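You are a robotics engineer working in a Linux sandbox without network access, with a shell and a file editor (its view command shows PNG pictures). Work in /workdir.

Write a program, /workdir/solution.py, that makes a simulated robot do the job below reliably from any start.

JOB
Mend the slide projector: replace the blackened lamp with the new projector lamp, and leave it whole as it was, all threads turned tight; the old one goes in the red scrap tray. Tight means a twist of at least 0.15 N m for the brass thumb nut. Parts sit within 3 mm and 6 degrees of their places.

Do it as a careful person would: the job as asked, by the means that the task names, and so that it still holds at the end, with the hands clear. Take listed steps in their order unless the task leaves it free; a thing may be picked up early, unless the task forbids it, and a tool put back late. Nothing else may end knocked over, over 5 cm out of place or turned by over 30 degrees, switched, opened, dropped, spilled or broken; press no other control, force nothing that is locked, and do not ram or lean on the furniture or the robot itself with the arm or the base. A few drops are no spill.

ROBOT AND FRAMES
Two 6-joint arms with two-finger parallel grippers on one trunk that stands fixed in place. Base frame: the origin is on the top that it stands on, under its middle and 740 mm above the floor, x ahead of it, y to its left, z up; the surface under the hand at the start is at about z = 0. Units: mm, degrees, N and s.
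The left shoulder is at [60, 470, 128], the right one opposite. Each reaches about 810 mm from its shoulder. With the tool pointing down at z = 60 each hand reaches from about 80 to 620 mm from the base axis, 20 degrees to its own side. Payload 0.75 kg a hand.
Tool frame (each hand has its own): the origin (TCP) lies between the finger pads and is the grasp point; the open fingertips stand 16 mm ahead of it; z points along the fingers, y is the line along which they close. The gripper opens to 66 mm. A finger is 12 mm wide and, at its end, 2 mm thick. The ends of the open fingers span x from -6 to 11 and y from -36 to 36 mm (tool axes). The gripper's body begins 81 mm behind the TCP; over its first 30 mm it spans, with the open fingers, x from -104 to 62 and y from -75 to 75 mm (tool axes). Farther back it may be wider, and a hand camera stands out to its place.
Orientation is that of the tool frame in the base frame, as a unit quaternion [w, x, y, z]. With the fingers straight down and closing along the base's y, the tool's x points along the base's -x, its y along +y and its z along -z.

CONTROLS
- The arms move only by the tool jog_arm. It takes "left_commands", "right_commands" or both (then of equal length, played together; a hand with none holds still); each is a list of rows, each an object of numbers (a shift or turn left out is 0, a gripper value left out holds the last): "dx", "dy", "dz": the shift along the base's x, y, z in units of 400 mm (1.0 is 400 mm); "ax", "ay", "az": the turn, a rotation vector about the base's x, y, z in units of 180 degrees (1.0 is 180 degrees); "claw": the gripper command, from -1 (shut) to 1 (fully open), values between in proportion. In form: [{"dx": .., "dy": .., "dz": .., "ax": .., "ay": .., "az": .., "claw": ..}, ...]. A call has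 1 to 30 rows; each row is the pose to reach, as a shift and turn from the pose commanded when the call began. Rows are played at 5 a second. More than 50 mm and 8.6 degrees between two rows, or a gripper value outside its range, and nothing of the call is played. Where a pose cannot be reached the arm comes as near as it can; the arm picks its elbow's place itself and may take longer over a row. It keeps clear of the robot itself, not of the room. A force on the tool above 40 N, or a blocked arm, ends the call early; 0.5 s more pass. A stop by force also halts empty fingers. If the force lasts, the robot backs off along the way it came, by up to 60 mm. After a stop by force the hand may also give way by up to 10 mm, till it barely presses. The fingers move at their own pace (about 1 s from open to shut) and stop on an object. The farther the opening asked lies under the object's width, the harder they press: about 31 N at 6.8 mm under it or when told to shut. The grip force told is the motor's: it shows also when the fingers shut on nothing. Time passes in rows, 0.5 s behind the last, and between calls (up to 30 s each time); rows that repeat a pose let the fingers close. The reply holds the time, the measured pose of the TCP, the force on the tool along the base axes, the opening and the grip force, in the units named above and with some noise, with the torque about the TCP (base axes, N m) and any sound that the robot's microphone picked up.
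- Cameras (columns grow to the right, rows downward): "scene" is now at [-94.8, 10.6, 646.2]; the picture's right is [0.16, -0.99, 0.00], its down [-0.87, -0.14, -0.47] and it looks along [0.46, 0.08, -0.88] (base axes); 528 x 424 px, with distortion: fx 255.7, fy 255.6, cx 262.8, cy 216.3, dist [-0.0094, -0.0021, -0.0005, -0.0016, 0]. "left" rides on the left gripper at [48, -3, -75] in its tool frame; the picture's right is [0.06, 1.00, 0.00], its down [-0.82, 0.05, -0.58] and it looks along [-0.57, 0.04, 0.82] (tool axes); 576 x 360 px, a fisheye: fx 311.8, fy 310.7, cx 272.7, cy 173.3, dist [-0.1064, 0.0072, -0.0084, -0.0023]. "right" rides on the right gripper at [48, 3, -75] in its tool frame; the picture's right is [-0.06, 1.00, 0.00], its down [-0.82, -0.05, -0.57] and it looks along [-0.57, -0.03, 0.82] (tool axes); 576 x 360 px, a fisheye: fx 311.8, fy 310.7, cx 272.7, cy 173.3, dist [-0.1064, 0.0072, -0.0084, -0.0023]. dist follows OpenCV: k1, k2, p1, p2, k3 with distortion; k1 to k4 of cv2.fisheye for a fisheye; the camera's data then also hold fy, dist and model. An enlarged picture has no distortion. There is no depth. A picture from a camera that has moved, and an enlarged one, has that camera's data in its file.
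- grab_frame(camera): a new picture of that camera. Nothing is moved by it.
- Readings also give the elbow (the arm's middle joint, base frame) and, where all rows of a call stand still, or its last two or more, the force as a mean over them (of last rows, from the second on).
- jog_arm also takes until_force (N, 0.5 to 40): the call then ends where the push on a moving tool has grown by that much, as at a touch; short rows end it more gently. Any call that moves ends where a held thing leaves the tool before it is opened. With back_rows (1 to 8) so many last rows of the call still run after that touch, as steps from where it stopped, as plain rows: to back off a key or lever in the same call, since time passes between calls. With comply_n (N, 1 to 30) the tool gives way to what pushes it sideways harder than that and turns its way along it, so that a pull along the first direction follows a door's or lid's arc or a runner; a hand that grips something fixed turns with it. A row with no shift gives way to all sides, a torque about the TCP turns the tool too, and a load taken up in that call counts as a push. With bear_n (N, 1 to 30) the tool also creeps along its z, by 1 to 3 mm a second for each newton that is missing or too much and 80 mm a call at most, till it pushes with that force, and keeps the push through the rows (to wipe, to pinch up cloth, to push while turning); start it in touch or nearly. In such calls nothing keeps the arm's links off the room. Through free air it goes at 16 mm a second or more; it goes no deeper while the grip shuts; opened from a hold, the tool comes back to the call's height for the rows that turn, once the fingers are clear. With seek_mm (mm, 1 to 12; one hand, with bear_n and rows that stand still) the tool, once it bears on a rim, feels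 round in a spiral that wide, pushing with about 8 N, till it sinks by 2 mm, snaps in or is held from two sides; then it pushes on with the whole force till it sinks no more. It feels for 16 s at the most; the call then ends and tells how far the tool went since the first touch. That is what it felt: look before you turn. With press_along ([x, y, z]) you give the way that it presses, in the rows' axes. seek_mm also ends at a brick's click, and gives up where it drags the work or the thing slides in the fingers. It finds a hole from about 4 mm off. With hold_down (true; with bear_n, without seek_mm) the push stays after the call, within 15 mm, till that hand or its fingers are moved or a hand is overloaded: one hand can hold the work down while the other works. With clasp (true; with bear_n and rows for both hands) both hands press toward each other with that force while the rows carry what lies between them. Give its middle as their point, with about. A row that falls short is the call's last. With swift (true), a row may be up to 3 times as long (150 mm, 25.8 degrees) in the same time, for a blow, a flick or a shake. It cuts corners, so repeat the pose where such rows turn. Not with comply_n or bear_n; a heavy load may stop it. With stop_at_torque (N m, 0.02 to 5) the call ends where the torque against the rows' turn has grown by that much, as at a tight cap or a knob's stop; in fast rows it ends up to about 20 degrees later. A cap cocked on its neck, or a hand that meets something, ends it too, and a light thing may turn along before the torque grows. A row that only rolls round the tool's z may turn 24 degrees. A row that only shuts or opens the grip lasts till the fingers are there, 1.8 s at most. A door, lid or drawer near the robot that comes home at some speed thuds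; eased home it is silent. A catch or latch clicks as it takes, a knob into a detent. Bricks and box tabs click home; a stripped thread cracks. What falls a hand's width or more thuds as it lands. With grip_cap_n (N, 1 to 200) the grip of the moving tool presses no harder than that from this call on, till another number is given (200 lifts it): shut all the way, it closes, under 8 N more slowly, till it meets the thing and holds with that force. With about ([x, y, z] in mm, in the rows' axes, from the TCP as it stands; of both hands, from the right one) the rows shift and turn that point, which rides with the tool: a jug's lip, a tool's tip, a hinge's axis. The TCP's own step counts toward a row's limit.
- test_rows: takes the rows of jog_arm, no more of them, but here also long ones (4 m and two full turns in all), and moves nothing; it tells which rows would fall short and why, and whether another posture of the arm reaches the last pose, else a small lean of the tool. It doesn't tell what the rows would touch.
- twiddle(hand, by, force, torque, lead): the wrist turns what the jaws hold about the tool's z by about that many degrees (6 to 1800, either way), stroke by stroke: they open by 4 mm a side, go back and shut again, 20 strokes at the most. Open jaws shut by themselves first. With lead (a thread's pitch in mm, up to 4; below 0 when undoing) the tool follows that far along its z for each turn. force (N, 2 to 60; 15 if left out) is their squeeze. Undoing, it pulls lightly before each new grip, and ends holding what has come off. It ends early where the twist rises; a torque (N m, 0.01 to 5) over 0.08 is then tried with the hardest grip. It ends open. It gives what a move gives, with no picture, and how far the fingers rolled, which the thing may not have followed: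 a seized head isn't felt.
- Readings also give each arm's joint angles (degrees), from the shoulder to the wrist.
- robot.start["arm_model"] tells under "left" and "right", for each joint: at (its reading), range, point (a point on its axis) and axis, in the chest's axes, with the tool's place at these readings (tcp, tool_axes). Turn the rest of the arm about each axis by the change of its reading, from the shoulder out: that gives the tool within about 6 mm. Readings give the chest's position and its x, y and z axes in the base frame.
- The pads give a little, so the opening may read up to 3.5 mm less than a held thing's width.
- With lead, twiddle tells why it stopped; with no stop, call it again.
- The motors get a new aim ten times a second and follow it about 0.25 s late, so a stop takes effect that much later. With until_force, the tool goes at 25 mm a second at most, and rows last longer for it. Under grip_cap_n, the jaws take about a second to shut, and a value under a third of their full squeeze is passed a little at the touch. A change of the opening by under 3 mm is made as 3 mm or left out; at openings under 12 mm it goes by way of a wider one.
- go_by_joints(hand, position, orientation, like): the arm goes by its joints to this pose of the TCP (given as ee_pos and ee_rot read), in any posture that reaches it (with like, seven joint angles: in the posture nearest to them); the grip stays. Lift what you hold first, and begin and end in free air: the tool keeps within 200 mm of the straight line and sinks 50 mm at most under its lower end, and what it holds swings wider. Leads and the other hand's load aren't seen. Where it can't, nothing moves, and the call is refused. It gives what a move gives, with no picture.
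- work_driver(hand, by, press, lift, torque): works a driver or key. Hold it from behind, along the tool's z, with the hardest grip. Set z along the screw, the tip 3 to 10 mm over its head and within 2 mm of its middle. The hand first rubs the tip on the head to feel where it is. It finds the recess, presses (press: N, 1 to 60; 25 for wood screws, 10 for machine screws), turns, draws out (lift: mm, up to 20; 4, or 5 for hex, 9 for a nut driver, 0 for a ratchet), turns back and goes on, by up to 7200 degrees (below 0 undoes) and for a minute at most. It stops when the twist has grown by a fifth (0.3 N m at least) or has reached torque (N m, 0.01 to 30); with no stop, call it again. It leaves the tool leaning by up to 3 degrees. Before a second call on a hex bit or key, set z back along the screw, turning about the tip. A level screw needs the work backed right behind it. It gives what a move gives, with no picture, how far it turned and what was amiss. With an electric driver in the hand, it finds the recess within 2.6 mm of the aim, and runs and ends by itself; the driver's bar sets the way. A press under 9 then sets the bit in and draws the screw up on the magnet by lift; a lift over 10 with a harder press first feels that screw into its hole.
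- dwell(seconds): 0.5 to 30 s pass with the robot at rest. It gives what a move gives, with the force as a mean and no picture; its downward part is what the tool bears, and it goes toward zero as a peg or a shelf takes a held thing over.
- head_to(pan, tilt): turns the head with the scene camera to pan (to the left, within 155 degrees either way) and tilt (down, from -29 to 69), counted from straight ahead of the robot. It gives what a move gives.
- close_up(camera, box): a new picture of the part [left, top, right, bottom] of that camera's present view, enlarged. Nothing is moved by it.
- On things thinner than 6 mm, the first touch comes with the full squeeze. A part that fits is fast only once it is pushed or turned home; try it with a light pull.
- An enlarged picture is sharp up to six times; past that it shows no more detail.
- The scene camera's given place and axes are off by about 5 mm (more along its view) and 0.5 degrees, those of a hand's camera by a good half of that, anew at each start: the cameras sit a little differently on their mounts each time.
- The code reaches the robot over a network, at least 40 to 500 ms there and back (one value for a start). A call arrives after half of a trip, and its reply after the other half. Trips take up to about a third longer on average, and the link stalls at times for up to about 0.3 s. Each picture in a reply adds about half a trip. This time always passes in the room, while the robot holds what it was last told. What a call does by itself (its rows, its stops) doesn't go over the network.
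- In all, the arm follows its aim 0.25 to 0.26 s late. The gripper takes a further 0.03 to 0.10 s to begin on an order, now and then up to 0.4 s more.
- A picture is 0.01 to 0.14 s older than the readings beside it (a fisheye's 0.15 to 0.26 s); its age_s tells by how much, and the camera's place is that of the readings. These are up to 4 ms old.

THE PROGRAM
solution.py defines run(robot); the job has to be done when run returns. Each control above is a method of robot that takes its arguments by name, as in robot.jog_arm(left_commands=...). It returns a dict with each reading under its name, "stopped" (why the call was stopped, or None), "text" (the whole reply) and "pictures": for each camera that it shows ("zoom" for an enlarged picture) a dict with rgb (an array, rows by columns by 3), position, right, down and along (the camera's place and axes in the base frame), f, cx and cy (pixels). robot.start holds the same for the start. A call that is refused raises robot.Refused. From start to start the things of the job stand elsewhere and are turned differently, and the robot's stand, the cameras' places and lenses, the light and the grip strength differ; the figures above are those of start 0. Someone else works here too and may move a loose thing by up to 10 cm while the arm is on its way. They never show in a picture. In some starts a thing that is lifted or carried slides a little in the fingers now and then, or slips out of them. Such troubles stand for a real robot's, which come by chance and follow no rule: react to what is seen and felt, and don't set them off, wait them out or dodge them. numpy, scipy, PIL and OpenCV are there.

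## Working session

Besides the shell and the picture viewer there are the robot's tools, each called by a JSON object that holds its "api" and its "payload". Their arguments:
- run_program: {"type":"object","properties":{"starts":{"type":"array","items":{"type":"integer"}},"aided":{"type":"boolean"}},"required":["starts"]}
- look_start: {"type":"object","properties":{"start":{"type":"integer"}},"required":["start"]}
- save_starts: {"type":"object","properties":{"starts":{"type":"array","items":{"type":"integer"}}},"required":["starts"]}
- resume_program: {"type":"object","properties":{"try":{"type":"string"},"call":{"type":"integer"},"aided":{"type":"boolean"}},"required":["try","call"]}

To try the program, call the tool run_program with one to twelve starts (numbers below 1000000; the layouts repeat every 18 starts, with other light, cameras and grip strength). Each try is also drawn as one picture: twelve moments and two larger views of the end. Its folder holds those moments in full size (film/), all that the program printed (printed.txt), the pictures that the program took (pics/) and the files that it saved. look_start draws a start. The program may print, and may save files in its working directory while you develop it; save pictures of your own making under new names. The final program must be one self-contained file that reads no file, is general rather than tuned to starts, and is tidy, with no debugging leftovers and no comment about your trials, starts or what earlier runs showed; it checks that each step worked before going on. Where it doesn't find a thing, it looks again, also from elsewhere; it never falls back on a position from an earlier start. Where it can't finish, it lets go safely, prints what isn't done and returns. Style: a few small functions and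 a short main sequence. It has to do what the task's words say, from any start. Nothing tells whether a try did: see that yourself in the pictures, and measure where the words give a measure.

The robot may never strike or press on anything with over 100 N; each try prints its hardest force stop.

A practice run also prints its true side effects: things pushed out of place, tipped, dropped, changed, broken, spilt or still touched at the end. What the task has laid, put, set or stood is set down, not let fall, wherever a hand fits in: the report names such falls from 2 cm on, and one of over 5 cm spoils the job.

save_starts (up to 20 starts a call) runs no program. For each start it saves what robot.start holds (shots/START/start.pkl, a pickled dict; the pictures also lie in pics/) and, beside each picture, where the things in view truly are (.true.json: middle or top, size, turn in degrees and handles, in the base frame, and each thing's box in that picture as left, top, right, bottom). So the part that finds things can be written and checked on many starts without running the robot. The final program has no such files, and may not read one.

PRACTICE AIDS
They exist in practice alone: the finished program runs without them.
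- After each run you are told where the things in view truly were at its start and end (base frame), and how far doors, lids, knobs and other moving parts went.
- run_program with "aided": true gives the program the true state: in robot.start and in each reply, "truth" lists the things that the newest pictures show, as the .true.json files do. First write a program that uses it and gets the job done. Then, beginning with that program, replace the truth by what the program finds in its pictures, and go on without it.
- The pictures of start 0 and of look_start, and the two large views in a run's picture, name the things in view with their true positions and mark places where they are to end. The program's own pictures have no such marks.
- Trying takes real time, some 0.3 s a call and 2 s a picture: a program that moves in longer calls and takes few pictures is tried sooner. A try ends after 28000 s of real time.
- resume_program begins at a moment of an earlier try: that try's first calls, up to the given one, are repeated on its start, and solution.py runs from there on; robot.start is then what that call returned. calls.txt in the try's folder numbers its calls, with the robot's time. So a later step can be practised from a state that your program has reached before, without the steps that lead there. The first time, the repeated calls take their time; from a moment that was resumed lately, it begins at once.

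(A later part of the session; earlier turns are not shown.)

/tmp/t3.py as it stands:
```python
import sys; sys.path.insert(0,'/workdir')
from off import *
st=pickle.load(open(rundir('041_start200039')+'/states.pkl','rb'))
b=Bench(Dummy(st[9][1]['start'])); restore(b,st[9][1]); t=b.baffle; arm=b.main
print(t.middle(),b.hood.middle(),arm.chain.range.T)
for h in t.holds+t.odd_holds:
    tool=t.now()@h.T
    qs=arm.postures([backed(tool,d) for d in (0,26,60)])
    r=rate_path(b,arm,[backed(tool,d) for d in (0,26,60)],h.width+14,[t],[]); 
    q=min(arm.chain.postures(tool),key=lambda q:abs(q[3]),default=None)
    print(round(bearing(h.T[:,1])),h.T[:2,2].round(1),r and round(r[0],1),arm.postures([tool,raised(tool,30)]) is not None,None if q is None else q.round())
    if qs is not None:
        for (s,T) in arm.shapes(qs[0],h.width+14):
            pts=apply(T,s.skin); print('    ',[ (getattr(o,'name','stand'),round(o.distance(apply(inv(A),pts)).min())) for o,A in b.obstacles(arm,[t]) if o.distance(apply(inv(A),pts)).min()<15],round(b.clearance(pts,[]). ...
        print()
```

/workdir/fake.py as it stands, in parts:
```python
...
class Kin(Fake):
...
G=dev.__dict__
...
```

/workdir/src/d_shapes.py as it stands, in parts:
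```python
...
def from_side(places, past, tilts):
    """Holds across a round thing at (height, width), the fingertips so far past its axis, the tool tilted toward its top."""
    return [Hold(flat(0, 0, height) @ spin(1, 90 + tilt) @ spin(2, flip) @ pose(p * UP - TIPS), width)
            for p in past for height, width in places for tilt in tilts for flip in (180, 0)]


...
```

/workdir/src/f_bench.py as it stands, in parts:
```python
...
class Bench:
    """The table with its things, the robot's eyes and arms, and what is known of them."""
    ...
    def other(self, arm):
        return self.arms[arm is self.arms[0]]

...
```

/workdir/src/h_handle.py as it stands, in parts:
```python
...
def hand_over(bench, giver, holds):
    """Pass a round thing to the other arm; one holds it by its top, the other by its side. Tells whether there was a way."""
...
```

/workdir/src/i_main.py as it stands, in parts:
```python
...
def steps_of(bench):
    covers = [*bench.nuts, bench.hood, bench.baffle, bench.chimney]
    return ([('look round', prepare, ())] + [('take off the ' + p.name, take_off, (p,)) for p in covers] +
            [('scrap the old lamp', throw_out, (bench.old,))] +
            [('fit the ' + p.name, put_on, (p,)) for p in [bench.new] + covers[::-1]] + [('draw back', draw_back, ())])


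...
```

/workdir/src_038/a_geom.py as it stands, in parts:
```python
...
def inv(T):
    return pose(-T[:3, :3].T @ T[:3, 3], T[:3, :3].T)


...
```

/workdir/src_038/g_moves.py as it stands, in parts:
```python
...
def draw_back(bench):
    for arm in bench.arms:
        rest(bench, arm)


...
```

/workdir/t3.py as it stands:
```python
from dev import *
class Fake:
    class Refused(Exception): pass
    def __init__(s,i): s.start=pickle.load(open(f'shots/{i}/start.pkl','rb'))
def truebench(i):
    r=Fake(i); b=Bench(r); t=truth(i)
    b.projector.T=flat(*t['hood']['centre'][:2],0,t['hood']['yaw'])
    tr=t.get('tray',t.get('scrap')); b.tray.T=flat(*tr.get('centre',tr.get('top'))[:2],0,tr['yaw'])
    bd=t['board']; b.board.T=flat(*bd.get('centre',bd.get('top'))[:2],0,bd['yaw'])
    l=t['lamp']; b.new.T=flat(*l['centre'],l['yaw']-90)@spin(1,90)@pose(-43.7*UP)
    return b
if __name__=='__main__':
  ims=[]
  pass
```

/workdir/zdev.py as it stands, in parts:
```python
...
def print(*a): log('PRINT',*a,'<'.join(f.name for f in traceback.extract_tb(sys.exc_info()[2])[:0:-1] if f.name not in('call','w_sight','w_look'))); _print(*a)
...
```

```bash
cd /workdir && python3 /tmp/t3.py; cat fake2.py; cat zdev.py
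```

```text
[237.01 479.69   8.69] [298.55 359.87  75.17] [[-175. -104.    2. -175. -105. -175.]
 [ 175.   70.  178.  175.  126.  175.]]
90 [0. 0.] -12.1 True [ -3. -17. 153.  -1.  45. 150.]
     [] 106     [] 152     [('stand', -5)] 73     [] 94     [] 59
-90 [0. 0.] -5.4 True [ -2. -17. 152.  -1.  45. -30.]
     [] 147     [] 109     [('hood', 2)] 54     [] 96     [] 62
90 [0.2 0. ] -11.2 True [  3.  -9. 146.  -6.  55. 160.]
     [] 109     [] 135     [('hood', -4)] 78     [] 82     [] 88
-90 [-0.2  0. ] -4.4 True [-11. -24. 159.  12.  37. -48.]
     [] 149     [] 100     [('hood', 12), ('stand', 3)] 62     [] 86     [] 39
90 [-0.2  0. ] -33.2 True [-13. -25. 160.  12.  37. 131.]
     [] 97     [] 146     [('stand', -26)] 48     [] 85     [] 38
-90 [ 0.2 -0. ] -15.6 True [  3.  -8. 145.  -6.  55. -20.]
     [] 130     [] 105     [('hood', -9)] 28     [] 78     [] 91
90 [0.6 0. ] -47.5 True [ 10.  12. 130. -12.  77. 169.]
     [] 78     [('hood', 4)] 103     [('hood', -40)] 0     [('hood', 4)] 0     [] 100
-90 [-0.6  0. ] None False None
90 [-0.6  0. ] None False None
-90 [ 0.6 -0. ] -48.4 True [ 11.  13. 130. -11.  77. -11.]
     [('hood', 2)] 100     [] 74     [('hood', -41)] 0     [('hood', 1)] 0     [] 101
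180 [0.  0.6] -12.0 True [ -28.    8.  137.   22.   72. -159.]
     [] 60     [] 84     [] 0     [] 0     [] 64
0 [-0.  -0.6] -33.4 True [ 44.  -9. 159. -48.  55. 144.]
     [('hood', -5)] 130     [('stand', -1)] 136     [('hood', -24), ('scrap tray', 10), ('stand', -25)] 115     [('stand', 5)] 133     [] 81
180 [-0.  -0.6] -34.5 True [ 46.  -8. 159. -48.  55. -35.]
     [('stand', -3)] 134     [('hood', -3)] 132     [('hood', -25), ('old lamp', -5), ('scrap tray', 1), ('stand', -26)] 116     [('stand', 6)] 137     [] 84
0 [0.  0.6] -12.0 True [-29.   9. 136.  22.  72.  20.]
     [] 82     [] 56     [] 0     [] 0     [] 64
"""Dry run with every part shoved before it is fetched."""
from fake import *
import copy
G['choose']=oc; G['way']=ow
N={}; ONLY=os.environ.get("ONLY")
for nm in ('park','hand_over','look_over'):
    def w(f,nm=nm):
        def g(*a,**k): N[nm]=N.get(nm,0)+1; return f(*a,**k)
        return g
    G[nm]=w(G[nm])
def shove(b,t,R):
    for _ in range(100):
        a=R.uniform(0,360); d=R.uniform(40,100); p=t.middle()+d*np.array([np.cos(np.radians(a)),np.sin(np.radians(a)),0])
        rest=t.rests[0]; yaw=bearing(t.T[:,0 if t.upright() else 2])+R.normal(0,25)
        if len(t.rests)>1 and R.uniform()<.6: rest=t.rests[R.integers(1,len(t.rests))]; yaw=R.uniform(0,360)
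        T=t.resting(p,yaw,rest); pts=apply(T,t.skin)
        if b.clearance(pts,b.obstacles(None,[t])+[(o,o.now()) for o in b.known() if o is not t]).min()>3 and b.on_map(b.to_wall,p)>30: t.T=T; return
def many(i,seeds):
    r=Kin(i); r.want=23.4; tb=truebench(i); b0=Bench(r)
    for a in b0.arms: a.lag.gains[:]=0
    for t,u in zip(b0.things,tb.things): t.T=u.T
    for what,f,args in steps_of(b0)[:7]: b0.robot.want=23.4; f(b0,*args)
    out=[]
    for s in seeds:
        b=copy.deepcopy(b0); R=np.random.default_rng(s*100+i)
        for what,f,args in steps_of(b)[7:13]:
            if ONLY and args[0].name[:3] not in ONLY: args[0].on,args[0].T=b.projector,args[0].seat; continue
            t=args[0]; shove(b,t,R); N.clear(); t0=time.time(); was=(t.middle().round(),t.now()[2,2].round(1)); snap=copy.deepcopy(b)
            try: b.robot.want=23.4; f(b,*args); out.append(f"{t.name[:3]}{'' if was[1]>.9 else was[1]}:{N.get('park',0)}")
            except Trouble as e:
                print('  FAIL',i,s,t.name,was,e,'<'.join(x.name for x in traceback.extract_tb(e.__traceback__)[:0:-1]),N,round(time.time()-t0),flush=True)
                pickle.dump(snap,open(f'/tmp/fail_{i}_{s}_{b.things.index(t)}.pkl','wb'))
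                for a in b.arms: a.held=None; a.barred=[]
                t.on,t.T=b.projector,t.seat
    print(i,' '.join(out),flush=True)
if __name__=='__main__':
    for i in sys.argv[2:]: many(int(i),eval(sys.argv[1]))


# ================= development wrapper (not part of the final program)
import pickle, builtins, base64, zlib, sys, time, traceback, os
np.set_printoptions(precision=2,suppress=True,linewidth=250)
LOG=open('log.txt','w'); D=dict(t=0,b=None,n=0,truth=None,fits=[],cpu=0)
_print=builtins.print
def log(*a): _print(*a,file=LOG,flush=True)
def print(*a): log('PRINT',*a,'<'.join(f.name for f in traceback.extract_tb(sys.exc_info()[2])[:0:-1] if f.name not in('call','w_sight','w_look'))); _print(*a)
def who(k=2):
    f=sys._getframe(k); n=[]
    while f and len(n)<3:
        c=f.f_code.co_name
        if c not in('note_call','by_joints','<lambda>','<listcomp>','<genexpr>','rows','call','attempt','run','w_fit','w_sight','w_look'): n.append(c)
        f=f.f_back
    return '<'.join(n)
class Proxy:
    def __init__(s,r,start): s.r=r; s.start=start; s.Refused=r.Refused
    def __getattr__(s,name):
        def f(**kw):
            try: r=getattr(s.r,name)(**kw)
            except s.Refused as e: log('REFUSED',name,e,who()); raise
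            D['t']=r.get('time_s',D['t']); D['r']=r; D['n']+=1
            if r.get('truth'): D['truth']=r['truth']
            return r
        return f
_call=Arm.call
def call(a,name,aim,**kw):
    q0=a.q; n=D['n']
    try: return _call(a,name,aim,**kw)
    finally:
        if D['n']>n: note_call(a,name,q0)
        else: log('   from',q0.round(0),'to',np.round(kw.get('like',0)))
def note_call(a,name,q0):
    out=D['r']['stopped']; D.setdefault('q',[]).append((a.side,who(),q0,a.q,a.aimed(),a.lag(a.q,a.load(),a.slid),a.slid,a.load())); r=D['r']; h=a.side; b=D['b']; T=a.now()
    if b.projector.T is not None and norm((T[:3,3]-b.projector.T[:3,3])[:2])<75: T=inv(b.projector.T)@T; tag='P'
    else: tag='B'
    extra=[l for l in r['text'].split('\n') if l and not l.startswith(('left_','right_','chest','head','time_s','left joints','right joints','truth'))]
    log(f"{r['time_s']:.1f} {h[0]} {who()} {tag}{T[:3,3].round(1)} ln{np.degrees(T[:2,2]).round(1)} j6 {a.q[5]:.0f} lag{gap(a.read,a.aim)[[0,1,2,5]].round(1) if name=='jog_arm' else ''} F{r[h+'_force']} Mz{r[h+'_ft_torque'][2]} w{a.width}/{r[h+'_finger_force']}",out or '',extra or '')
Arm.call=call
def overlay(view,things,used):
    im=view.rgb.copy(); rows=outline(view,things,used,6)
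    if len(rows):
        cols=[(255,0,255),(255,255,0),(0,255,255),(255,60,60),(80,255,80),(255,255,255)]
        for r,p in zip(rows,view.pixels(placed(rows,[T for _,T in things]))): cv2.circle(im,(int(p[0]*16),int(p[1]*16)),12,cols[int(r[0])%6],-1,cv2.LINE_AA,4)
    return im
def keep(view,things,used,text):
    k=len(D['fits']); D['fits'].append(0)
    if OPT.get('pics',1):
        im=overlay(view,things,used); cv2.putText(im,f'{k} '+text,(4,16),0,.55,(255,255,0),2); D.setdefault('ims',[]).append(cv2.imencode('.jpg',im[...,::-1],[1,85])[1].tobytes())
    return k
def tr(t):
    key={'projector':'slide','hood':'hood','heat baffle':'baffle','chimney':'chimney','new lamp':'new','old lamp':'blackened','scrap tray':'tray','lamp board':'board','thumb nut':'nut'}[t.name]
    c=[np.array(x['centre'])-t.middle() for x in D['truth'] or [] if key in x['name'] and 'centre' in x]
    return ('err',min(c,key=norm).round(1),'tilt',[x.get('tilt') for x in D['truth'] if key in x['name']]) if c else ''
_fit=Bench.fit
def w_fit(b,view,eye,loose,*a,**k):
    t0=time.process_time(); out=_fit(b,view,eye,loose,*a,**k); fit,share,poses=out; names=[t.name for t in loose]
    n=keep(view,fit.scenes(fit.x)[0],range(len(loose)),f'{names[0]} {share:.2f}')
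    if OPT.get('raw'): D.setdefault('raw',{})[n]=dict(view={k:v for k,v in view.__dict__.items() if k not in('tones','hues','pose')},eye=eye.side,state=state(b,False))
    x=fit.x.reshape(-1,6)
    log(f"  FIT{n} {eye.side[0]} {who()} {share:.2f} n{len(fit.off)} {time.process_time()-t0:.1f}s",'cam '+str(x[0].round(1)) if norm(x[0])>.02 else '',*[f"| {t.name} {fit.share(i,2):.2f} {x[i+1].round(1)}" for i,t in enumerate(loose) if norm(x[i+1])>.02])
    return out
Bench.fit=w_fit
_look=Bench.look
def w_look(b,eye,t,*a,**k):
    s=_look(b,eye,t,*a,**k); log('   ->',t.name,t.middle().round(1),'axis',t.now()[:3,2].round(2),'yaw',round(bearing(t.now()[:,0])),*(('inhand',apply(inv(t.T),TIPS).round(1),inv(t.T)[:3,2].round(3)) if isinstance(t.on,Arm) else ()),*tr(t)); return s
Bench.look=w_look
_sf=Bench.sight_fingers
def w_sf(b,arm):
    F=[]; oi=Fit.__init__
    def init(f,*a,**k): oi(f,*a,**k); F.append(f)
    Fit.__init__=init
    try: _sf(b,arm)
    finally: Fit.__init__=oi
    f=max(F,key=lambda f:f.share(px=2)); n=''; log(f'  FIT{n} fingers',[round(g.share(px=2),2) for g in F],f.x,np.sqrt(np.diag(f.cov)))
Bench.sight_fingers=w_sf
_cal=calibrate
def calibrate(b,arm): _cal(b,arm); x=b.belief[arm.side]; log('CAL',arm.side,x[:6],x[24:30],x[30:],b.projector.T[:2,3],bearing(b.projector.T[:,0]),*tr(b.hood))
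_mis=misfit
def misfit(b,arm,p): r=_mis(b,arm,p); log('MISFIT',p.name,np.round(r,1),gap(p.seat,p.T),*tr(p)); return r
_tg=tighten
def tighten(*a): r=_tg(*a); log('TIGHTEN',round(r,3)); return r
SH=[FINGERS[-1],FINGERS[1],HAND,FOREARM,UPPER_ARM]
def bare(v): return {k:(x if k!='rgb' else None) for k,x in v.__dict__.items() if k not in('tones','hues','pose')}
def state(b,full=True):
    ids=b.things+b.arms; ix=lambda o:None if o is None else ids.index(o)
    st=dict(x=b.belief.x.copy(),things=[(ix(t.on),t.T) for t in b.things],main=ix(getattr(b,'main',None)),
      arms=[dict({n:getattr(a,n) for n in('mount','aim','span','q','read','width')},held=ix(a.held),lagm=(a.lag.gains.copy(),a.lag.cov.copy())) for a in b.arms])
    if full:
        s=b.robot.start; start={k:v for k,v in s.items() if k not in('pictures','truth')}; start['pictures']={k:dict(p,rgb=np.zeros(p['rgb'].shape[:2]+(0,),np.uint8)) for k,p in s['pictures'].items()}
        st.update(start=start,cov=b.belief.cov.copy(),holds=[[tuple(h) for h in t.holds] for t in (b.hood,b.baffle)],maps=(None if b.bare is None else np.float16(b.bare),None if b.bare is None else np.float16(b.to_wall)),reserved=[(SH.index(s),T) for s,T in b.reserved],head=bare(b.head.lens),
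          extra={k:v for k,v in b.__dict__.items() if isinstance(v,(int,float,bool))})
    return st
def restore(b,st):
    ids=b.things+b.arms; ob=lambda i:None if i is None else ids[i]
    b.belief.x=st['x']; b.main=ob(st['main'])
    for t,(o,T) in zip(b.things,st['things']): t.on,t.T=ob(o),T
    for a,d in zip(b.arms,st['arms']): a.__dict__.update(d); a.held=ob(d['held']); a.lag.gains,a.lag.cov=d.get('lagm',(a.lag.gains,a.lag.cov))
    if 'cov' in st:
        b.belief.cov=st['cov']; b.bare,b.to_wall=(np.float64(m) for m in st['maps']); b.reserved=[(SH[i],T) for i,T in st['reserved']]; b.head.lens.__dict__.update(st['head']); b.__dict__.update(st['extra'])
        for t,h in zip((b.hood,b.baffle),st['holds']): t.holds=[Hold(*x) for x in h]
def flush():
    pickle.dump(D.get('ims',[]),open('ims.pkl','wb'))
    pickle.dump(D.get('q',[]),open('q.pkl','wb'))
    if 'raw' in D: pickle.dump(D['raw'],open('raw.pkl','wb'))
_steps=steps_of; _Bench=Bench; _attempt=attempt; _run=run
def attempt(b,step,things,*a):
    i=D['i']=D['i']+1; log(f'===== STEP {i}',step.__name__,[getattr(t,'name','') for t in things],'t',D['t'],'cpu',round(time.process_time()))
    try: ok=_attempt(b,step,things,*a,**({'tries':OPT['tries']} if 'tries' in OPT and not a else {}))
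    except BaseException: log(traceback.format_exc()); raise
    finally: flush()
    b.robot.dwell(seconds=.5) if OPT.get('mark',0) else None
    D.setdefault('states',{})[i]=(D['n'],state(b)); pickle.dump(D['states'],open('states.pkl','wb')); log('CHECKPOINT',i,'calls',D['n'],ok); return ok
def run(robot):
    global Bench,steps_of
    st=pickle.loads(zlib.decompress(base64.b64decode(OPT['state']))) if 'state' in OPT else None
    if not st: pickle.dump({k:v for k,v in robot.start.items() if k!='truth'},open('start.pkl','wb'))
    first=OPT.get('first',0); D['i']=first-1; D['n']=OPT.get('calls',0)
    def make(r):
        b=D['b']=_Bench(r)
        if st: restore(b,st)
        return b
    Bench=make; steps_of=lambda b:_steps(b)[first:OPT.get('last',99)+1]
    try: _run(Proxy(robot,st['start'] if st else robot.start))
    finally: flush(); log('END t',D['t'],'cpu',round(time.process_time()))
```

```bash
cd /workdir && cat src/a_geom.py src/c_kin.py; cat fake.py | head -120
```

```text
from collections import namedtuple
from contextlib import suppress
from functools import lru_cache
from itertools import product

import numpy as np
import cv2
from scipy import ndimage
from scipy.linalg import block_diag
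from scipy.spatial import ConvexHull
from scipy.spatial.transform import Rotation

UP = np.array([0., 0., 1.])


# ---------------------------------------------------------------- poses (4 x 4, mm and degrees)

def pose(p=(0, 0, 0), R=None):
    T = np.eye(4)
    T[:3, 3] = p
    if R is not None:
        T[:3, :3] = R
    return T


def rot(v):
    return cv2.Rodrigues(np.radians(np.asarray(v, float)))[0]


def rotvec(R):
    return Rotation.from_matrix(R[:3, :3]).as_rotvec(degrees=True)


def spin(axis, angle):
    """Turns about x, y or z (0, 1, 2), for one angle or many."""
    i, j, a = (axis + 1) % 3, (axis + 2) % 3, np.radians(angle)
    T = np.zeros(np.shape(a) + (4, 4)) + np.eye(4)
    T[..., i, i], T[..., i, j], T[..., j, i], T[..., j, j] = np.cos(a), -np.sin(a), np.sin(a), np.cos(a)
    return T


def flat(x, y, z=0., yaw=0.):
    return pose((x, y, z)) @ spin(2, yaw)


def inv(T):
    return pose(-T[:3, :3].T @ T[:3, 3], T[:3, :3].T)


def apply(T, pts):
    """Points moved by one pose or by many."""
    return np.asarray(pts, float) @ np.swapaxes(T[..., :3, :3], -1, -2) + (T[:3, 3] if T.ndim == 2 else T[:, None, :3, 3])


def nudge(v):
    return pose(v[:3], rot(v[3:]))


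def gap(A, B):
    """Shift and turn, along the base axes, that take pose A to pose B."""
    return np.r_[B[:3, 3] - A[:3, 3], rotvec(B[:3, :3] @ A[:3, :3].T)]


def moved(T, v):
    return pose(T[:3, 3] + v[:3], rot(v[3:]) @ T[:3, :3])


def raised(T, by):
    return pose(by * UP) @ T


def backed(T, by):
    return T @ pose(-by * UP)


def bearing(v):
    return np.degrees(np.arctan2(v[1], v[0]))


def wrap(a, period=360.):
    return (a + period / 2) % period - period / 2


def unit(v):
    v = np.asarray(v, float)
    return v / np.maximum(np.linalg.norm(v, axis=-1, keepdims=True), 1e-9)


def norm(v):
    return float(np.linalg.norm(v))


# ---------------------------------------------------------------- pictures

class View:
    """A picture with its lens; T is the camera's pose."""

    def __init__(self, pic):
        self.rgb = np.asarray(pic['rgb'])
        self.h, self.w = self.rgb.shape[:2]
        axes = np.column_stack([pic['right'], pic['down'], pic['along']])
        self.T = pose(pic['position'], Rotation.from_matrix(axes).as_matrix())
        self.f = np.array([pic['f'], pic.get('fy', pic['f'])])
        self.c = np.array([pic['cx'], pic['cy']])
        self.dist = pic.get('dist')
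        self.fisheye = pic.get('model') == 'fisheye'

    def pixels(self, q):
        """Pixels of points given in the camera's frame."""
        q = np.asarray(q, float)
        k = self.dist
        if self.fisheye:
            r = np.maximum(np.hypot(q[..., 0], q[..., 1]), 1e-9)
            a = np.arctan2(r, q[..., 2])
            b = np.minimum(a, 1.15) ** 2
            xy = q[..., :2] * (a * (1 + b * (k[0] + b * (k[1] + b * (k[2] + b * k[3])))) / r)[..., None]
        else:
            xy = q[..., :2] / np.maximum(q[..., 2:], 1.)
            if k is not None:
                x, y = xy[..., 0], xy[..., 1]
                b = np.minimum(x * x + y * y, 3.)
                s = 1 + b * (k[0] + b * (k[1] + b * k[4]))
                xy = np.stack([x * s + 2 * k[2] * x * y + k[3] * (b + 2 * x * x),
                               y * s + k[2] * (b + 2 * y * y) + 2 * k[3] * x * y], -1)
        return xy * self.f + self.c

    def rays(self, uv):
        """Unit rays, in the camera's frame, through these pixels."""
        want = (np.asarray(uv, float) - self.c) / self.f
        xy = want.copy()
        for _ in range(12):
            if self.fisheye:
                a = np.maximum(np.linalg.norm(xy, axis=-1, keepdims=True), 1e-9)
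                q = np.concatenate([xy / a * np.sin(a), np.cos(a)], -1)
            else:
                q = unit(np.concatenate([xy, np.ones_like(xy[..., :1])], -1))
            xy = xy + want - (self.pixels(q * 1000) - self.c) / self.f
        return q

    def inside(self, uv, margin=0):
        return ((uv[..., 0] >= margin) & (uv[..., 0] <= self.w - 1 - margin) &
                (uv[..., 1] >= margin) & (uv[..., 1] <= self.h - 1 - margin))


# ---------------------------------------------------------------- the arms' geometry

class Chain:
    """An arm's six joints: waist, shoulder, elbow, and a wrist whose three axes meet in a point."""

    def __init__(self, start, side):
        m = start['arm_model'][side]
        self.real = [0, 1, 3, 4, 5, 6]
        at, self.range, point = (np.array(m[k])[self.real] for k in ('at', 'range', 'point'))
        self.sense = np.where([1, 0, 0, 1, 0, 1], -np.sign(m['axis'][0][2]), 1)     # the right arm counts mirrored
        upper = point[2] - point[1]
        self.shoulder = point[1] + (0, 0, round(start['chest position'][2]))
        self.upper, self.fore, self.hand = norm(upper), norm(point[4] - point[2]), norm(m['tcp'] - point[4])
        self.lean = np.degrees(np.arctan2(norm(upper[:2]), upper[2])) * np.sign(upper[0]) - at[1]

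    def links(self, q):
        """The tool's pose and the frames of upper arm and forearm; q may hold many sets of angles."""
        waist = spin(2, -q[..., 0])
        upper, fore = waist @ spin(1, q[..., 1] + self.lean), waist @ spin(1, q[..., 1] + q[..., 2])
        upper[..., :3, 3] = self.shoulder
        fore[..., :3, 3] = self.shoulder + self.upper * upper[..., :3, 2]
        wrist = spin(2, -q[..., 3]) @ spin(1, q[..., 4]) @ spin(2, -q[..., 5])
        return fore @ pose(self.fore * UP) @ wrist @ pose(self.hand * UP), upper, fore

    def tool(self, q):
        return self.links(q)[0]

    def rises(self, q):
        """How far the tool rises for a degree of each joint: the lever of its weight."""
        z = self.tool(q[..., None, :] + 0.1 * np.eye(7)[:, 1:])[..., 2, 3]
        return (z[..., 1:] - z[..., :1]) / 0.1

    def postures(self, goal):
        """The joint angles, elbow up, that put the tool at goal: none, one or two sets."""
        out = goal[:3, 3] - self.hand * goal[:3, 2] - self.shoulder
        far = norm(out)
        if not 150 < far < self.upper + self.fore:
            return []
        waist, slope = np.degrees([np.arctan2(out[1], out[0]), np.arccos(out[2] / far)])
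        up, down = (np.degrees(np.arccos((a * a + far * far - b * b) / (2 * a * far)))
                    for a, b in ((self.upper, self.fore), (self.fore, self.upper)))
        M = (spin(2, waist) @ spin(1, slope + down)).T @ goal
        a, b, c = np.degrees([np.arctan2(M[1, 2], M[0, 2]), np.arccos(np.clip(M[2, 2], -1, 1)), np.arctan2(M[2, 1], -M[2, 0])])
        sets = [np.r_[-waist, slope - up - self.lean, up + down + self.lean, wrap(np.array(w))]
                for w in ((-a, b, -c), (180 - a, -b, 180 - c))]
        return [q for q in sets if np.all((q >= self.range[:, 0]) & (q <= self.range[:, 1]))]

    def solve(self, goal, near):
        return min(self.postures(goal), key=lambda q: norm(q - near), default=None)

    def near(self, goal, q):
        """The joint angles for a pose close to that of q."""
        at = self.tool(q)
        J = np.array([gap(at, T) for T in self.tool(q + 0.1 * np.eye(6))]).T / 0.1
        for _ in range(2):
            q = q + np.linalg.solve(J.T @ J + 0.003 * np.eye(6), J.T @ gap(self.tool(q), goal))
        return q
"""Kinematic dry run of the planner on the saved layouts."""
from t3 import *
import dev,traceback
class Kin(Fake):
    def __init__(s,i):
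        super().__init__(i); s.n=0; s.b=None
        s.ch={k:Chain(s.start,k) for k in('left','right')}
        s.q={k:np.array(s.start[k+'_joint angles'])[s.ch[k].real]*s.ch[k].sense for k in s.ch}
        s.aim={k:s.ch[k].tool(s.q[k]) for k in s.ch}; s.w={k:66. for k in s.ch}; s.swings=0
    def reply(s):
        r={'stopped':None,'text':'snap'}; s.n+=1
        for k,c in s.ch.items():
            T=c.tool(s.q[k]); x,y,z,w=Rotation.from_matrix(T[:3,:3]).as_quat()
            r.update({k+'_ee_pos':T[:3,3],k+'_ee_rot':[w,x,y,z],k+'_force':[0,0,0],k+'_ft_torque':[0,0,0],k+'_gripper_width':s.w[k],k+'_joint angles':np.insert(s.q[k]*c.sense,2,0)})
        return r
    def jog_arm(s,**kw):
        k='left' if 'left_commands' in kw else 'right'; rows=kw[k+'_commands']; A=s.aim[k]; prev=np.zeros(6)
        assert 1<=len(rows)<=30
        for r in rows:
            v=np.array([r['dx']*400,r['dy']*400,r['dz']*400,r['ax']*180,r['ay']*180,r['az']*180])
            assert norm((v-prev)[:3])<50; prev=v
            s.aim[k]=moved(A,v); s.q[k]=s.ch[k].near(s.aim[k],s.q[k]);  s.q[k]=s.ch[k].near(s.aim[k],s.q[k])
            if 'claw' in r: s.w[k]=max((r['claw']+1)*33,s.want if r['claw']==-1 else 0)
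        return s.reply()
    def go_by_joints(s,hand,position,orientation,like):
        s.q[hand]=np.array(like)[s.ch[hand].real]*s.ch[hand].sense; s.aim[hand]=s.ch[hand].tool(s.q[hand]); s.swings+=1; return s.reply()
G=dev.__dict__
og=Arm.grasp
def grasp(a,t,w): a.robot.want=w; return og(a,t,w)
Arm.grasp=grasp
Arm.adapt=lambda a:None
of=Arm.feel
Arm.feel=lambda a,goal,way,give,beyond=0,step=0:(a.go(goal),0)[1]
Bench.look=lambda *a,**k:1.
Bench.sight=lambda *a,**k:None
Bench.sight_fingers=lambda *a,**k:None
Bench.spot=lambda *a,**k:True
Head.wide=lambda h:h.lens
G['tighten']=lambda *a:1
osn=spin_nut
def sn(arm,nut,by,**k): osn(arm,nut,by,**k); return True
G['spin_nut']=sn
oc=choose; LOG=[]
def choose_(options,rate,what,*a):
    n=[0]; best=[-99]
    def r(o):
        n[0]+=1; x=rate(o)
        if x: best[0]=max(best[0],x[0])
        return x
    try: return oc(options,r,what,*a)
    finally:
        if -99<best[0]<0 and n[0]>8: LOG.append(f'{what[:24]}:{n[0]}/{best[0]:.0f}')
G['choose']=choose_
ow=way
def way_(b,a,e,want,trials):
    t=time.time(); r=ow(b,a,e,want,trials)
    if r and want<7: LOG.append(f'way{want}/{len(r)}/{time.time()-t:.0f}s')
    return r
G['way']=way_
def dry(i,draw=False):
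    r=Kin(i); r.want=23.4; tb=truebench(i); b=Bench(r)
    for a in b.arms: a.lag.gains[:]=0
    for t,u in zip(b.things,tb.things): t.T=u.T
    t0=time.time(); LOG.clear(); im=None
    try:
        for what,f,args in steps_of(b):
            r.want=23.4; f(b,*args)
            if f is throw_out or (f is take_off and args[0] is b.chimney): im=plan_picture(b)
        res='ok'
    except Trouble as e: print(''.join(traceback.format_tb(e.__traceback__)[-3:])); res=f'FAIL {what}: {e}'; im=plan_picture(b)
    print(i,b.main.side,res,'calls',r.n,'swings',r.swings,'t',round(time.time()-t0),[l for l in LOG],flush=True)
    return im
def plan_picture(b):
    im=cv2.resize(np.dstack([b.to_wall==0,b.bare>0,b.bare*0]).astype(np.uint8)*100,None,fx=3,fy=3,interpolation=0)
    def dr(s,T,c):
        for lo,hi in s.boxes:
            p=(apply(T,list(product(*zip(lo,hi))))[:,:2]-CORNER)/CELL*3+1
            cv2.polylines(im,[cv2.convexHull(p[:,::-1].round().astype(np.int32))],True,c,1)
    for s,T in b.reserved: dr(s,T,(90,90,90))
    for s,T in b.stand: dr(s,T,(0,0,255))
    for t in b.known(): dr(t,t.now(),(255,255,0) if t.on is None and t.seat is not None else (255,255,255))
    return im[::-1,::-1][30:-50,40:-40]
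if __name__=='__main__':
    ims=[dry(int(i)) for i in sys.argv[2:]]
    sheet(ims,sys.argv[1],5)
```

```bash
cd /workdir && awk '/STEP 7/,/STEP 8/' runs/041_start200050/log.txt | grep -E "inhand|PRINT|-> new" | cut -c1-170 | head -50; cat off.py; cat t3.py | head -40
```

```text
   -> new lamp [ 105.5 -277.1   24. ] axis [0.97 0.23 0.01] yaw -52 err [-2.5 -2.9  0. ] tilt [90]
   -> new lamp [ 105.3 -276.5   24.1] axis [0.97 0.23 0.  ] yaw 83 err [-2.3 -3.5 -0.1] tilt [90]
   -> new lamp [ 105.  -276.    53.7] axis [0.97 0.24 0.  ] yaw 94 inhand [ 8.9  0.1 18.9] [ 1.   -0.01  0.  ] err [-2.  -4.  -0.7] tilt [90]
   -> new lamp [378.4   0.3  63.9] axis [-0.83  0.56  0.  ] yaw -154 inhand [ 8.7  0.1 18.8] [ 1.   -0.01 -0.  ] err [-1.4  0.7 -0.9] tilt [90]
   -> new lamp [375.   -8.5  17.2] axis [-0.83  0.55  0.01] yaw -150 err [-1.   0.5 -1.2] tilt [90]
   -> new lamp [375.4  -9.6  14.1] axis [-0.83  0.56  0.01] yaw 159 err [-1.4  1.6  1.9] tilt [90]
   -> new lamp [375.8  -9.   13.2] axis [-0.83  0.56 -0.  ] yaw -123 err [-1.8  1.   2.8] tilt [90]
   -> new lamp [374.6  -8.1  43. ] axis [-0.83  0.55  0.  ] yaw 58 inhand [ 5.   0.1 51.5] [ 0.94 -0.   -0.35] err [-1.6  0.1  1. ] tilt [90]
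   -> new lamp [382.4  20.4  61.9] axis [-0.99  0.16  0.01] yaw 172 inhand [ 5.   0.1 51.5] [ 0.94 -0.   -0.35] err [-1.4  0.6  1.1] tilt [90]
   -> new lamp [381.3  15.2  15.5] axis [-0.98  0.17  0.01] yaw -155 err [-2.3 -3.2  0.5] tilt [90]
   -> new lamp [379.6   9.6  15.1] axis [-0.98  0.18  0.02] yaw 164 err [-0.6  1.4  0.9] tilt [90]
   -> new lamp [380.7   9.4  15.5] axis [-0.98  0.18  0.01] yaw 102 err [-1.7  1.6  0.5] tilt [90]
   -> new lamp [379.7   6.9  44.9] axis [-0.98  0.17  0.02] yaw 102 inhand [ 7.8  0.1 52.2] [ 0.94  0.02 -0.34] err [-1.7  1.1  0.1] tilt [90]
   -> new lamp [380.5   1.   61.6] axis [-0.98  0.18 -0.  ] yaw 37 inhand [ 7.9  0.  52.2] [ 0.94  0.02 -0.34] err [-1.5  1.   0.4] tilt [91]
   -> new lamp [380.3  -1.3  15.3] axis [-0.98  0.18  0.01] yaw 132 err [-1.3  1.3  0.7] tilt [90]
   -> new lamp [380.6  -1.9  16.6] axis [-0.98  0.18  0.01] yaw 175 err [-1.6  1.9 -0.6] tilt [90]
   -> new lamp [380.8  -1.8  15.3] axis [-0.98  0.18  0.01] yaw 107 err [-1.8  1.8  0.7] tilt [90]
   -> new lamp [381.   -0.8  44.4] axis [-0.98  0.18  0.01] yaw 121 inhand [ 6.6 -0.2 52.8] [ 0.94 -0.01 -0.34] err [-1.   0.8  0.6] tilt [90]
   -> new lamp [381.6  -0.1  63.1] axis [-0.98  0.18 -0.  ] yaw -26 inhand [ 6.7 -0.2 52.8] [ 0.94 -0.01 -0.34] err [-1.6  1.1  0.9] tilt [91]
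   -> new lamp [380.8  -0.9  15.4] axis [-0.98  0.18  0.01] yaw 105 err [-1.8  0.9  0.6] tilt [90]
   -> new lamp [380.8  -1.2  14.2] axis [-0.98  0.18  0.  ] yaw 97 err [-1.8  1.2  1.8] tilt [90]
   -> new lamp [380.8  -1.5  15.2] axis [-0.98  0.18  0.01] yaw 115 err [-1.8  1.5  0.8] tilt [90]
   -> new lamp [382.3  -0.2  44.3] axis [-0.98  0.18  0.01] yaw 114 inhand [ 5.3 -0.1 44. ] [ 0.94 -0.   -0.34] err [-1.3  1.2  0.7] tilt [90]
   -> new lamp [264.9   4.3 291.2] axis [-0.28 -0.65  0.71] yaw -112 inhand [ 5.4 -0.1 43.9] [ 0.94 -0.   -0.34] err [-0.9  0.7 -0.2] tilt [45]
   -> new lamp [265.    4.5 291.6] axis [-0.28 -0.66  0.7 ] yaw -113 inhand [ 5.8 -0.1 43.8] [ 0.94  0.01 -0.33] err [-2.   1.5 -1.6] tilt [45]
   -> new lamp [265.5   4.7 289.9] axis [-0.29 -0.66  0.69] yaw -113 inhand [ 4.9 -0.4 45.3] [ 0.95  0.01 -0.32] err [-2.5  1.3  0.1] tilt [45]
   -> new lamp [264.    4.3 289.4] axis [-0.27 -0.65  0.71] yaw -9 inhand [ 0.3 -0.2 62.7] [ 0.02  0.01 -1.  ] err [-2.   2.7 -0.4] tilt [45]
PRINT Trouble: the new lamp does not get into the hand fetch<put_on
   -> new lamp [156.1 -15.2 227.7] axis [0. 0. 1.] yaw -48 inhand [ 0.3 -0.1 63.1] [ 0.02  0.02 -1.  ] err [-2.1  2.2 -1.7] tilt [0]
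"""offline helpers: rebuild a bench from a run"""
from dev import *
OPT={}
import builtins,base64,zlib,traceback
_src=open('/workdir/zdev.py').read()
exec(_src[_src.index('SH=[FINGERS'):_src.index('def flush')])
class Dummy:
    Refused=KeyError
    def __init__(s,start): s.start=start
def rundir(run): return glob.glob(f'/workdir/runs/{run}*')[0]
def start_of(run):
    n=int(rundir(run).split('start')[1]); p=f'/workdir/shots/{n}/start.pkl'
    if os.path.exists(p): return pickle.load(open(p,'rb'))
    st=pickle.load(open(rundir(run)+'/start.pkl','rb')); return st
def rawbench(run,n,raw={}):
    if run not in raw: raw[run]=pickle.load(open(rundir(run)+'/raw.pkl','rb'))
    r=raw[run][n]; b=Bench(Dummy(start_of(run))); restore(b,r['state'])
    v=View.__new__(View); v.__dict__=dict(r['view'])
    eye={'head':b.head,'left':b.arms[0],'right':b.arms[1]}[r['eye']]
    return b,v,eye
def scatter(pts,title='',ylim=None,W=420,H=300):
    """pts: (x,y,rgb,size)"""
    im=np.full((H,W,3),255,np.uint8); xs=np.array([p[0] for p in pts]); ys=np.array([p[1] for p in pts])
    x0,x1=xs.min()-1e-3,xs.max()+1e-3; y0,y1=ylim or (ys.min()-1e-3,ys.max()+1e-3)
    P=lambda x,y:(int(35+(x-x0)/(x1-x0)*(W-45)),int(H-18-(y-y0)/(y1-y0)*(H-30)))
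    for y in np.linspace(y0,y1,9): cv2.line(im,P(x0,y),P(x1,y),(220,220,220)); cv2.putText(im,f'{y:.2f}',(0,P(x0,y)[1]+3),0,.33,(0,0,0))
    for x in np.linspace(x0,x1,5): cv2.putText(im,f'{x:.0f}',(P(x,y0)[0]-12,H-4),0,.35,(0,0,0))
    for x,y,c,s in pts: cv2.circle(im,P(x,y),s,c,-1 if s<4 else 1,cv2.LINE_AA)
    cv2.putText(im,title,(40,12),0,.45,(0,0,0)); return im
from dev import *
class Fake:
    class Refused(Exception): pass
    def __init__(s,i): s.start=pickle.load(open(f'shots/{i}/start.pkl','rb'))
def truebench(i):
    r=Fake(i); b=Bench(r); t=truth(i)
    b.projector.T=flat(*t['hood']['centre'][:2],0,t['hood']['yaw'])
    tr=t.get('tray',t.get('scrap')); b.tray.T=flat(*tr.get('centre',tr.get('top'))[:2],0,tr['yaw'])
    bd=t['board']; b.board.T=flat(*bd.get('centre',bd.get('top'))[:2],0,bd['yaw'])
    l=t['lamp']; b.new.T=flat(*l['centre'],l['yaw']-90)@spin(1,90)@pose(-43.7*UP)
    return b
if __name__=='__main__':
  ims=[]
  pass
```

```bash
cd /workdir && cat dev.py | head -20; cat > /tmp/t4.py <<'E'
import sys; sys.path.insert(0,'/workdir')
from fake import *
import copy
G['choose']=oc; G['way']=ow
for i in map(int,sys.argv[1:]):
    r=Kin(i); r.want=23.4; tb=truebench(i); b0=Bench(r)
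    for a in b0.arms: a.lag.gains[:]=0
    for t,u in zip(b0.things,tb.things): t.T=u.T
    for what,f,args in steps_of(b0)[:7]: b0.robot.want=23.4; f(b0,*args)
    draw_back(b0)
    for h,w in ((20,28.8),(38,32),(45,32),(56,32)):
      out=[]
      for tilt in (0,-20,20):
        for hold in from_side([(h,w)],(8,),(tilt,)):
            b=copy.deepcopy(b0); g=b.other(b.main); g.held=b.new; b.new.on=g; b.new.T=inv(hold.T); g.span=w; g.width=w; b.robot.w[g.side]=w; b.robot.want=w
            t0=time.time()
            try: ok=hand_over(b,g,b.new.holds[:1])
            except Trouble as e: ok=str(e)[:20]
            out.append(f'{tilt}:{ok}/{time.time()-t0:.0f}')
      print(i,h,out,flush=True)
E
timeout 560 python3 /tmp/t4.py 2
```

```text
import json,pickle,glob,os,sys,time
from PIL import Image
for _f in sorted(glob.glob('/workdir/src/[a-y]_*.py')): exec(compile(open(_f).read(),_f,'exec'))
np.set_printoptions(precision=2,suppress=True,linewidth=200)
def loadpic(path):
    path=path.replace('.png','')
    d=json.load(open(path+'.json')); d['rgb']=np.array(Image.open(path+'.png').convert('RGB'))
    return View(d)
def crop(im,box,scale,grid=20):
    if isinstance(im,str): im=np.array(Image.open(im).convert('RGB'))
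    l,t,r,b=box
    c=cv2.resize(im[t:b,l:r],None,fx=scale,fy=scale,interpolation=cv2.INTER_CUBIC)
    if grid:
      for x in range((l//grid+1)*grid,r,grid):
        X=int((x-l+.5)*scale); cv2.line(c,(X,0),(X,8),(255,255,0),1); cv2.putText(c,str(x),(X-10,20),0,.35,(255,255,0))
      for y in range((t//grid+1)*grid,b,grid):
        Y=int((y-t+.5)*scale); cv2.line(c,(0,Y),(8,Y),(255,255,0),1); cv2.putText(c,str(y),(10,Y+4),0,.35,(255,255,0))
    return c
def overlay(view,things,scale=1.5,step=4,gain=1.0,used=None):
    im=cv2.resize(np.clip(view.rgb*gain,0,255).astype(np.uint8),None,fx=scale,fy=scale,interpolation=cv2.INTER_CUBIC)
2 20 ['0:True/0', '0:True/0', '-20:True/0', '-20:True/0', '20:True/0', '20:True/6']
2 38 ['0:True/0', '0:True/0', '-20:True/0', '-20:True/0', '20:True/0', '20:False/5']
2 45 ['0:True/0', '0:True/0', '-20:True/0', '-20:True/0', '20:True/0', '20:False/5']
2 56 ['0:True/0', '0:True/0', '-20:True/0', '-20:True/0', '20:True/0', '20:False/7']
```

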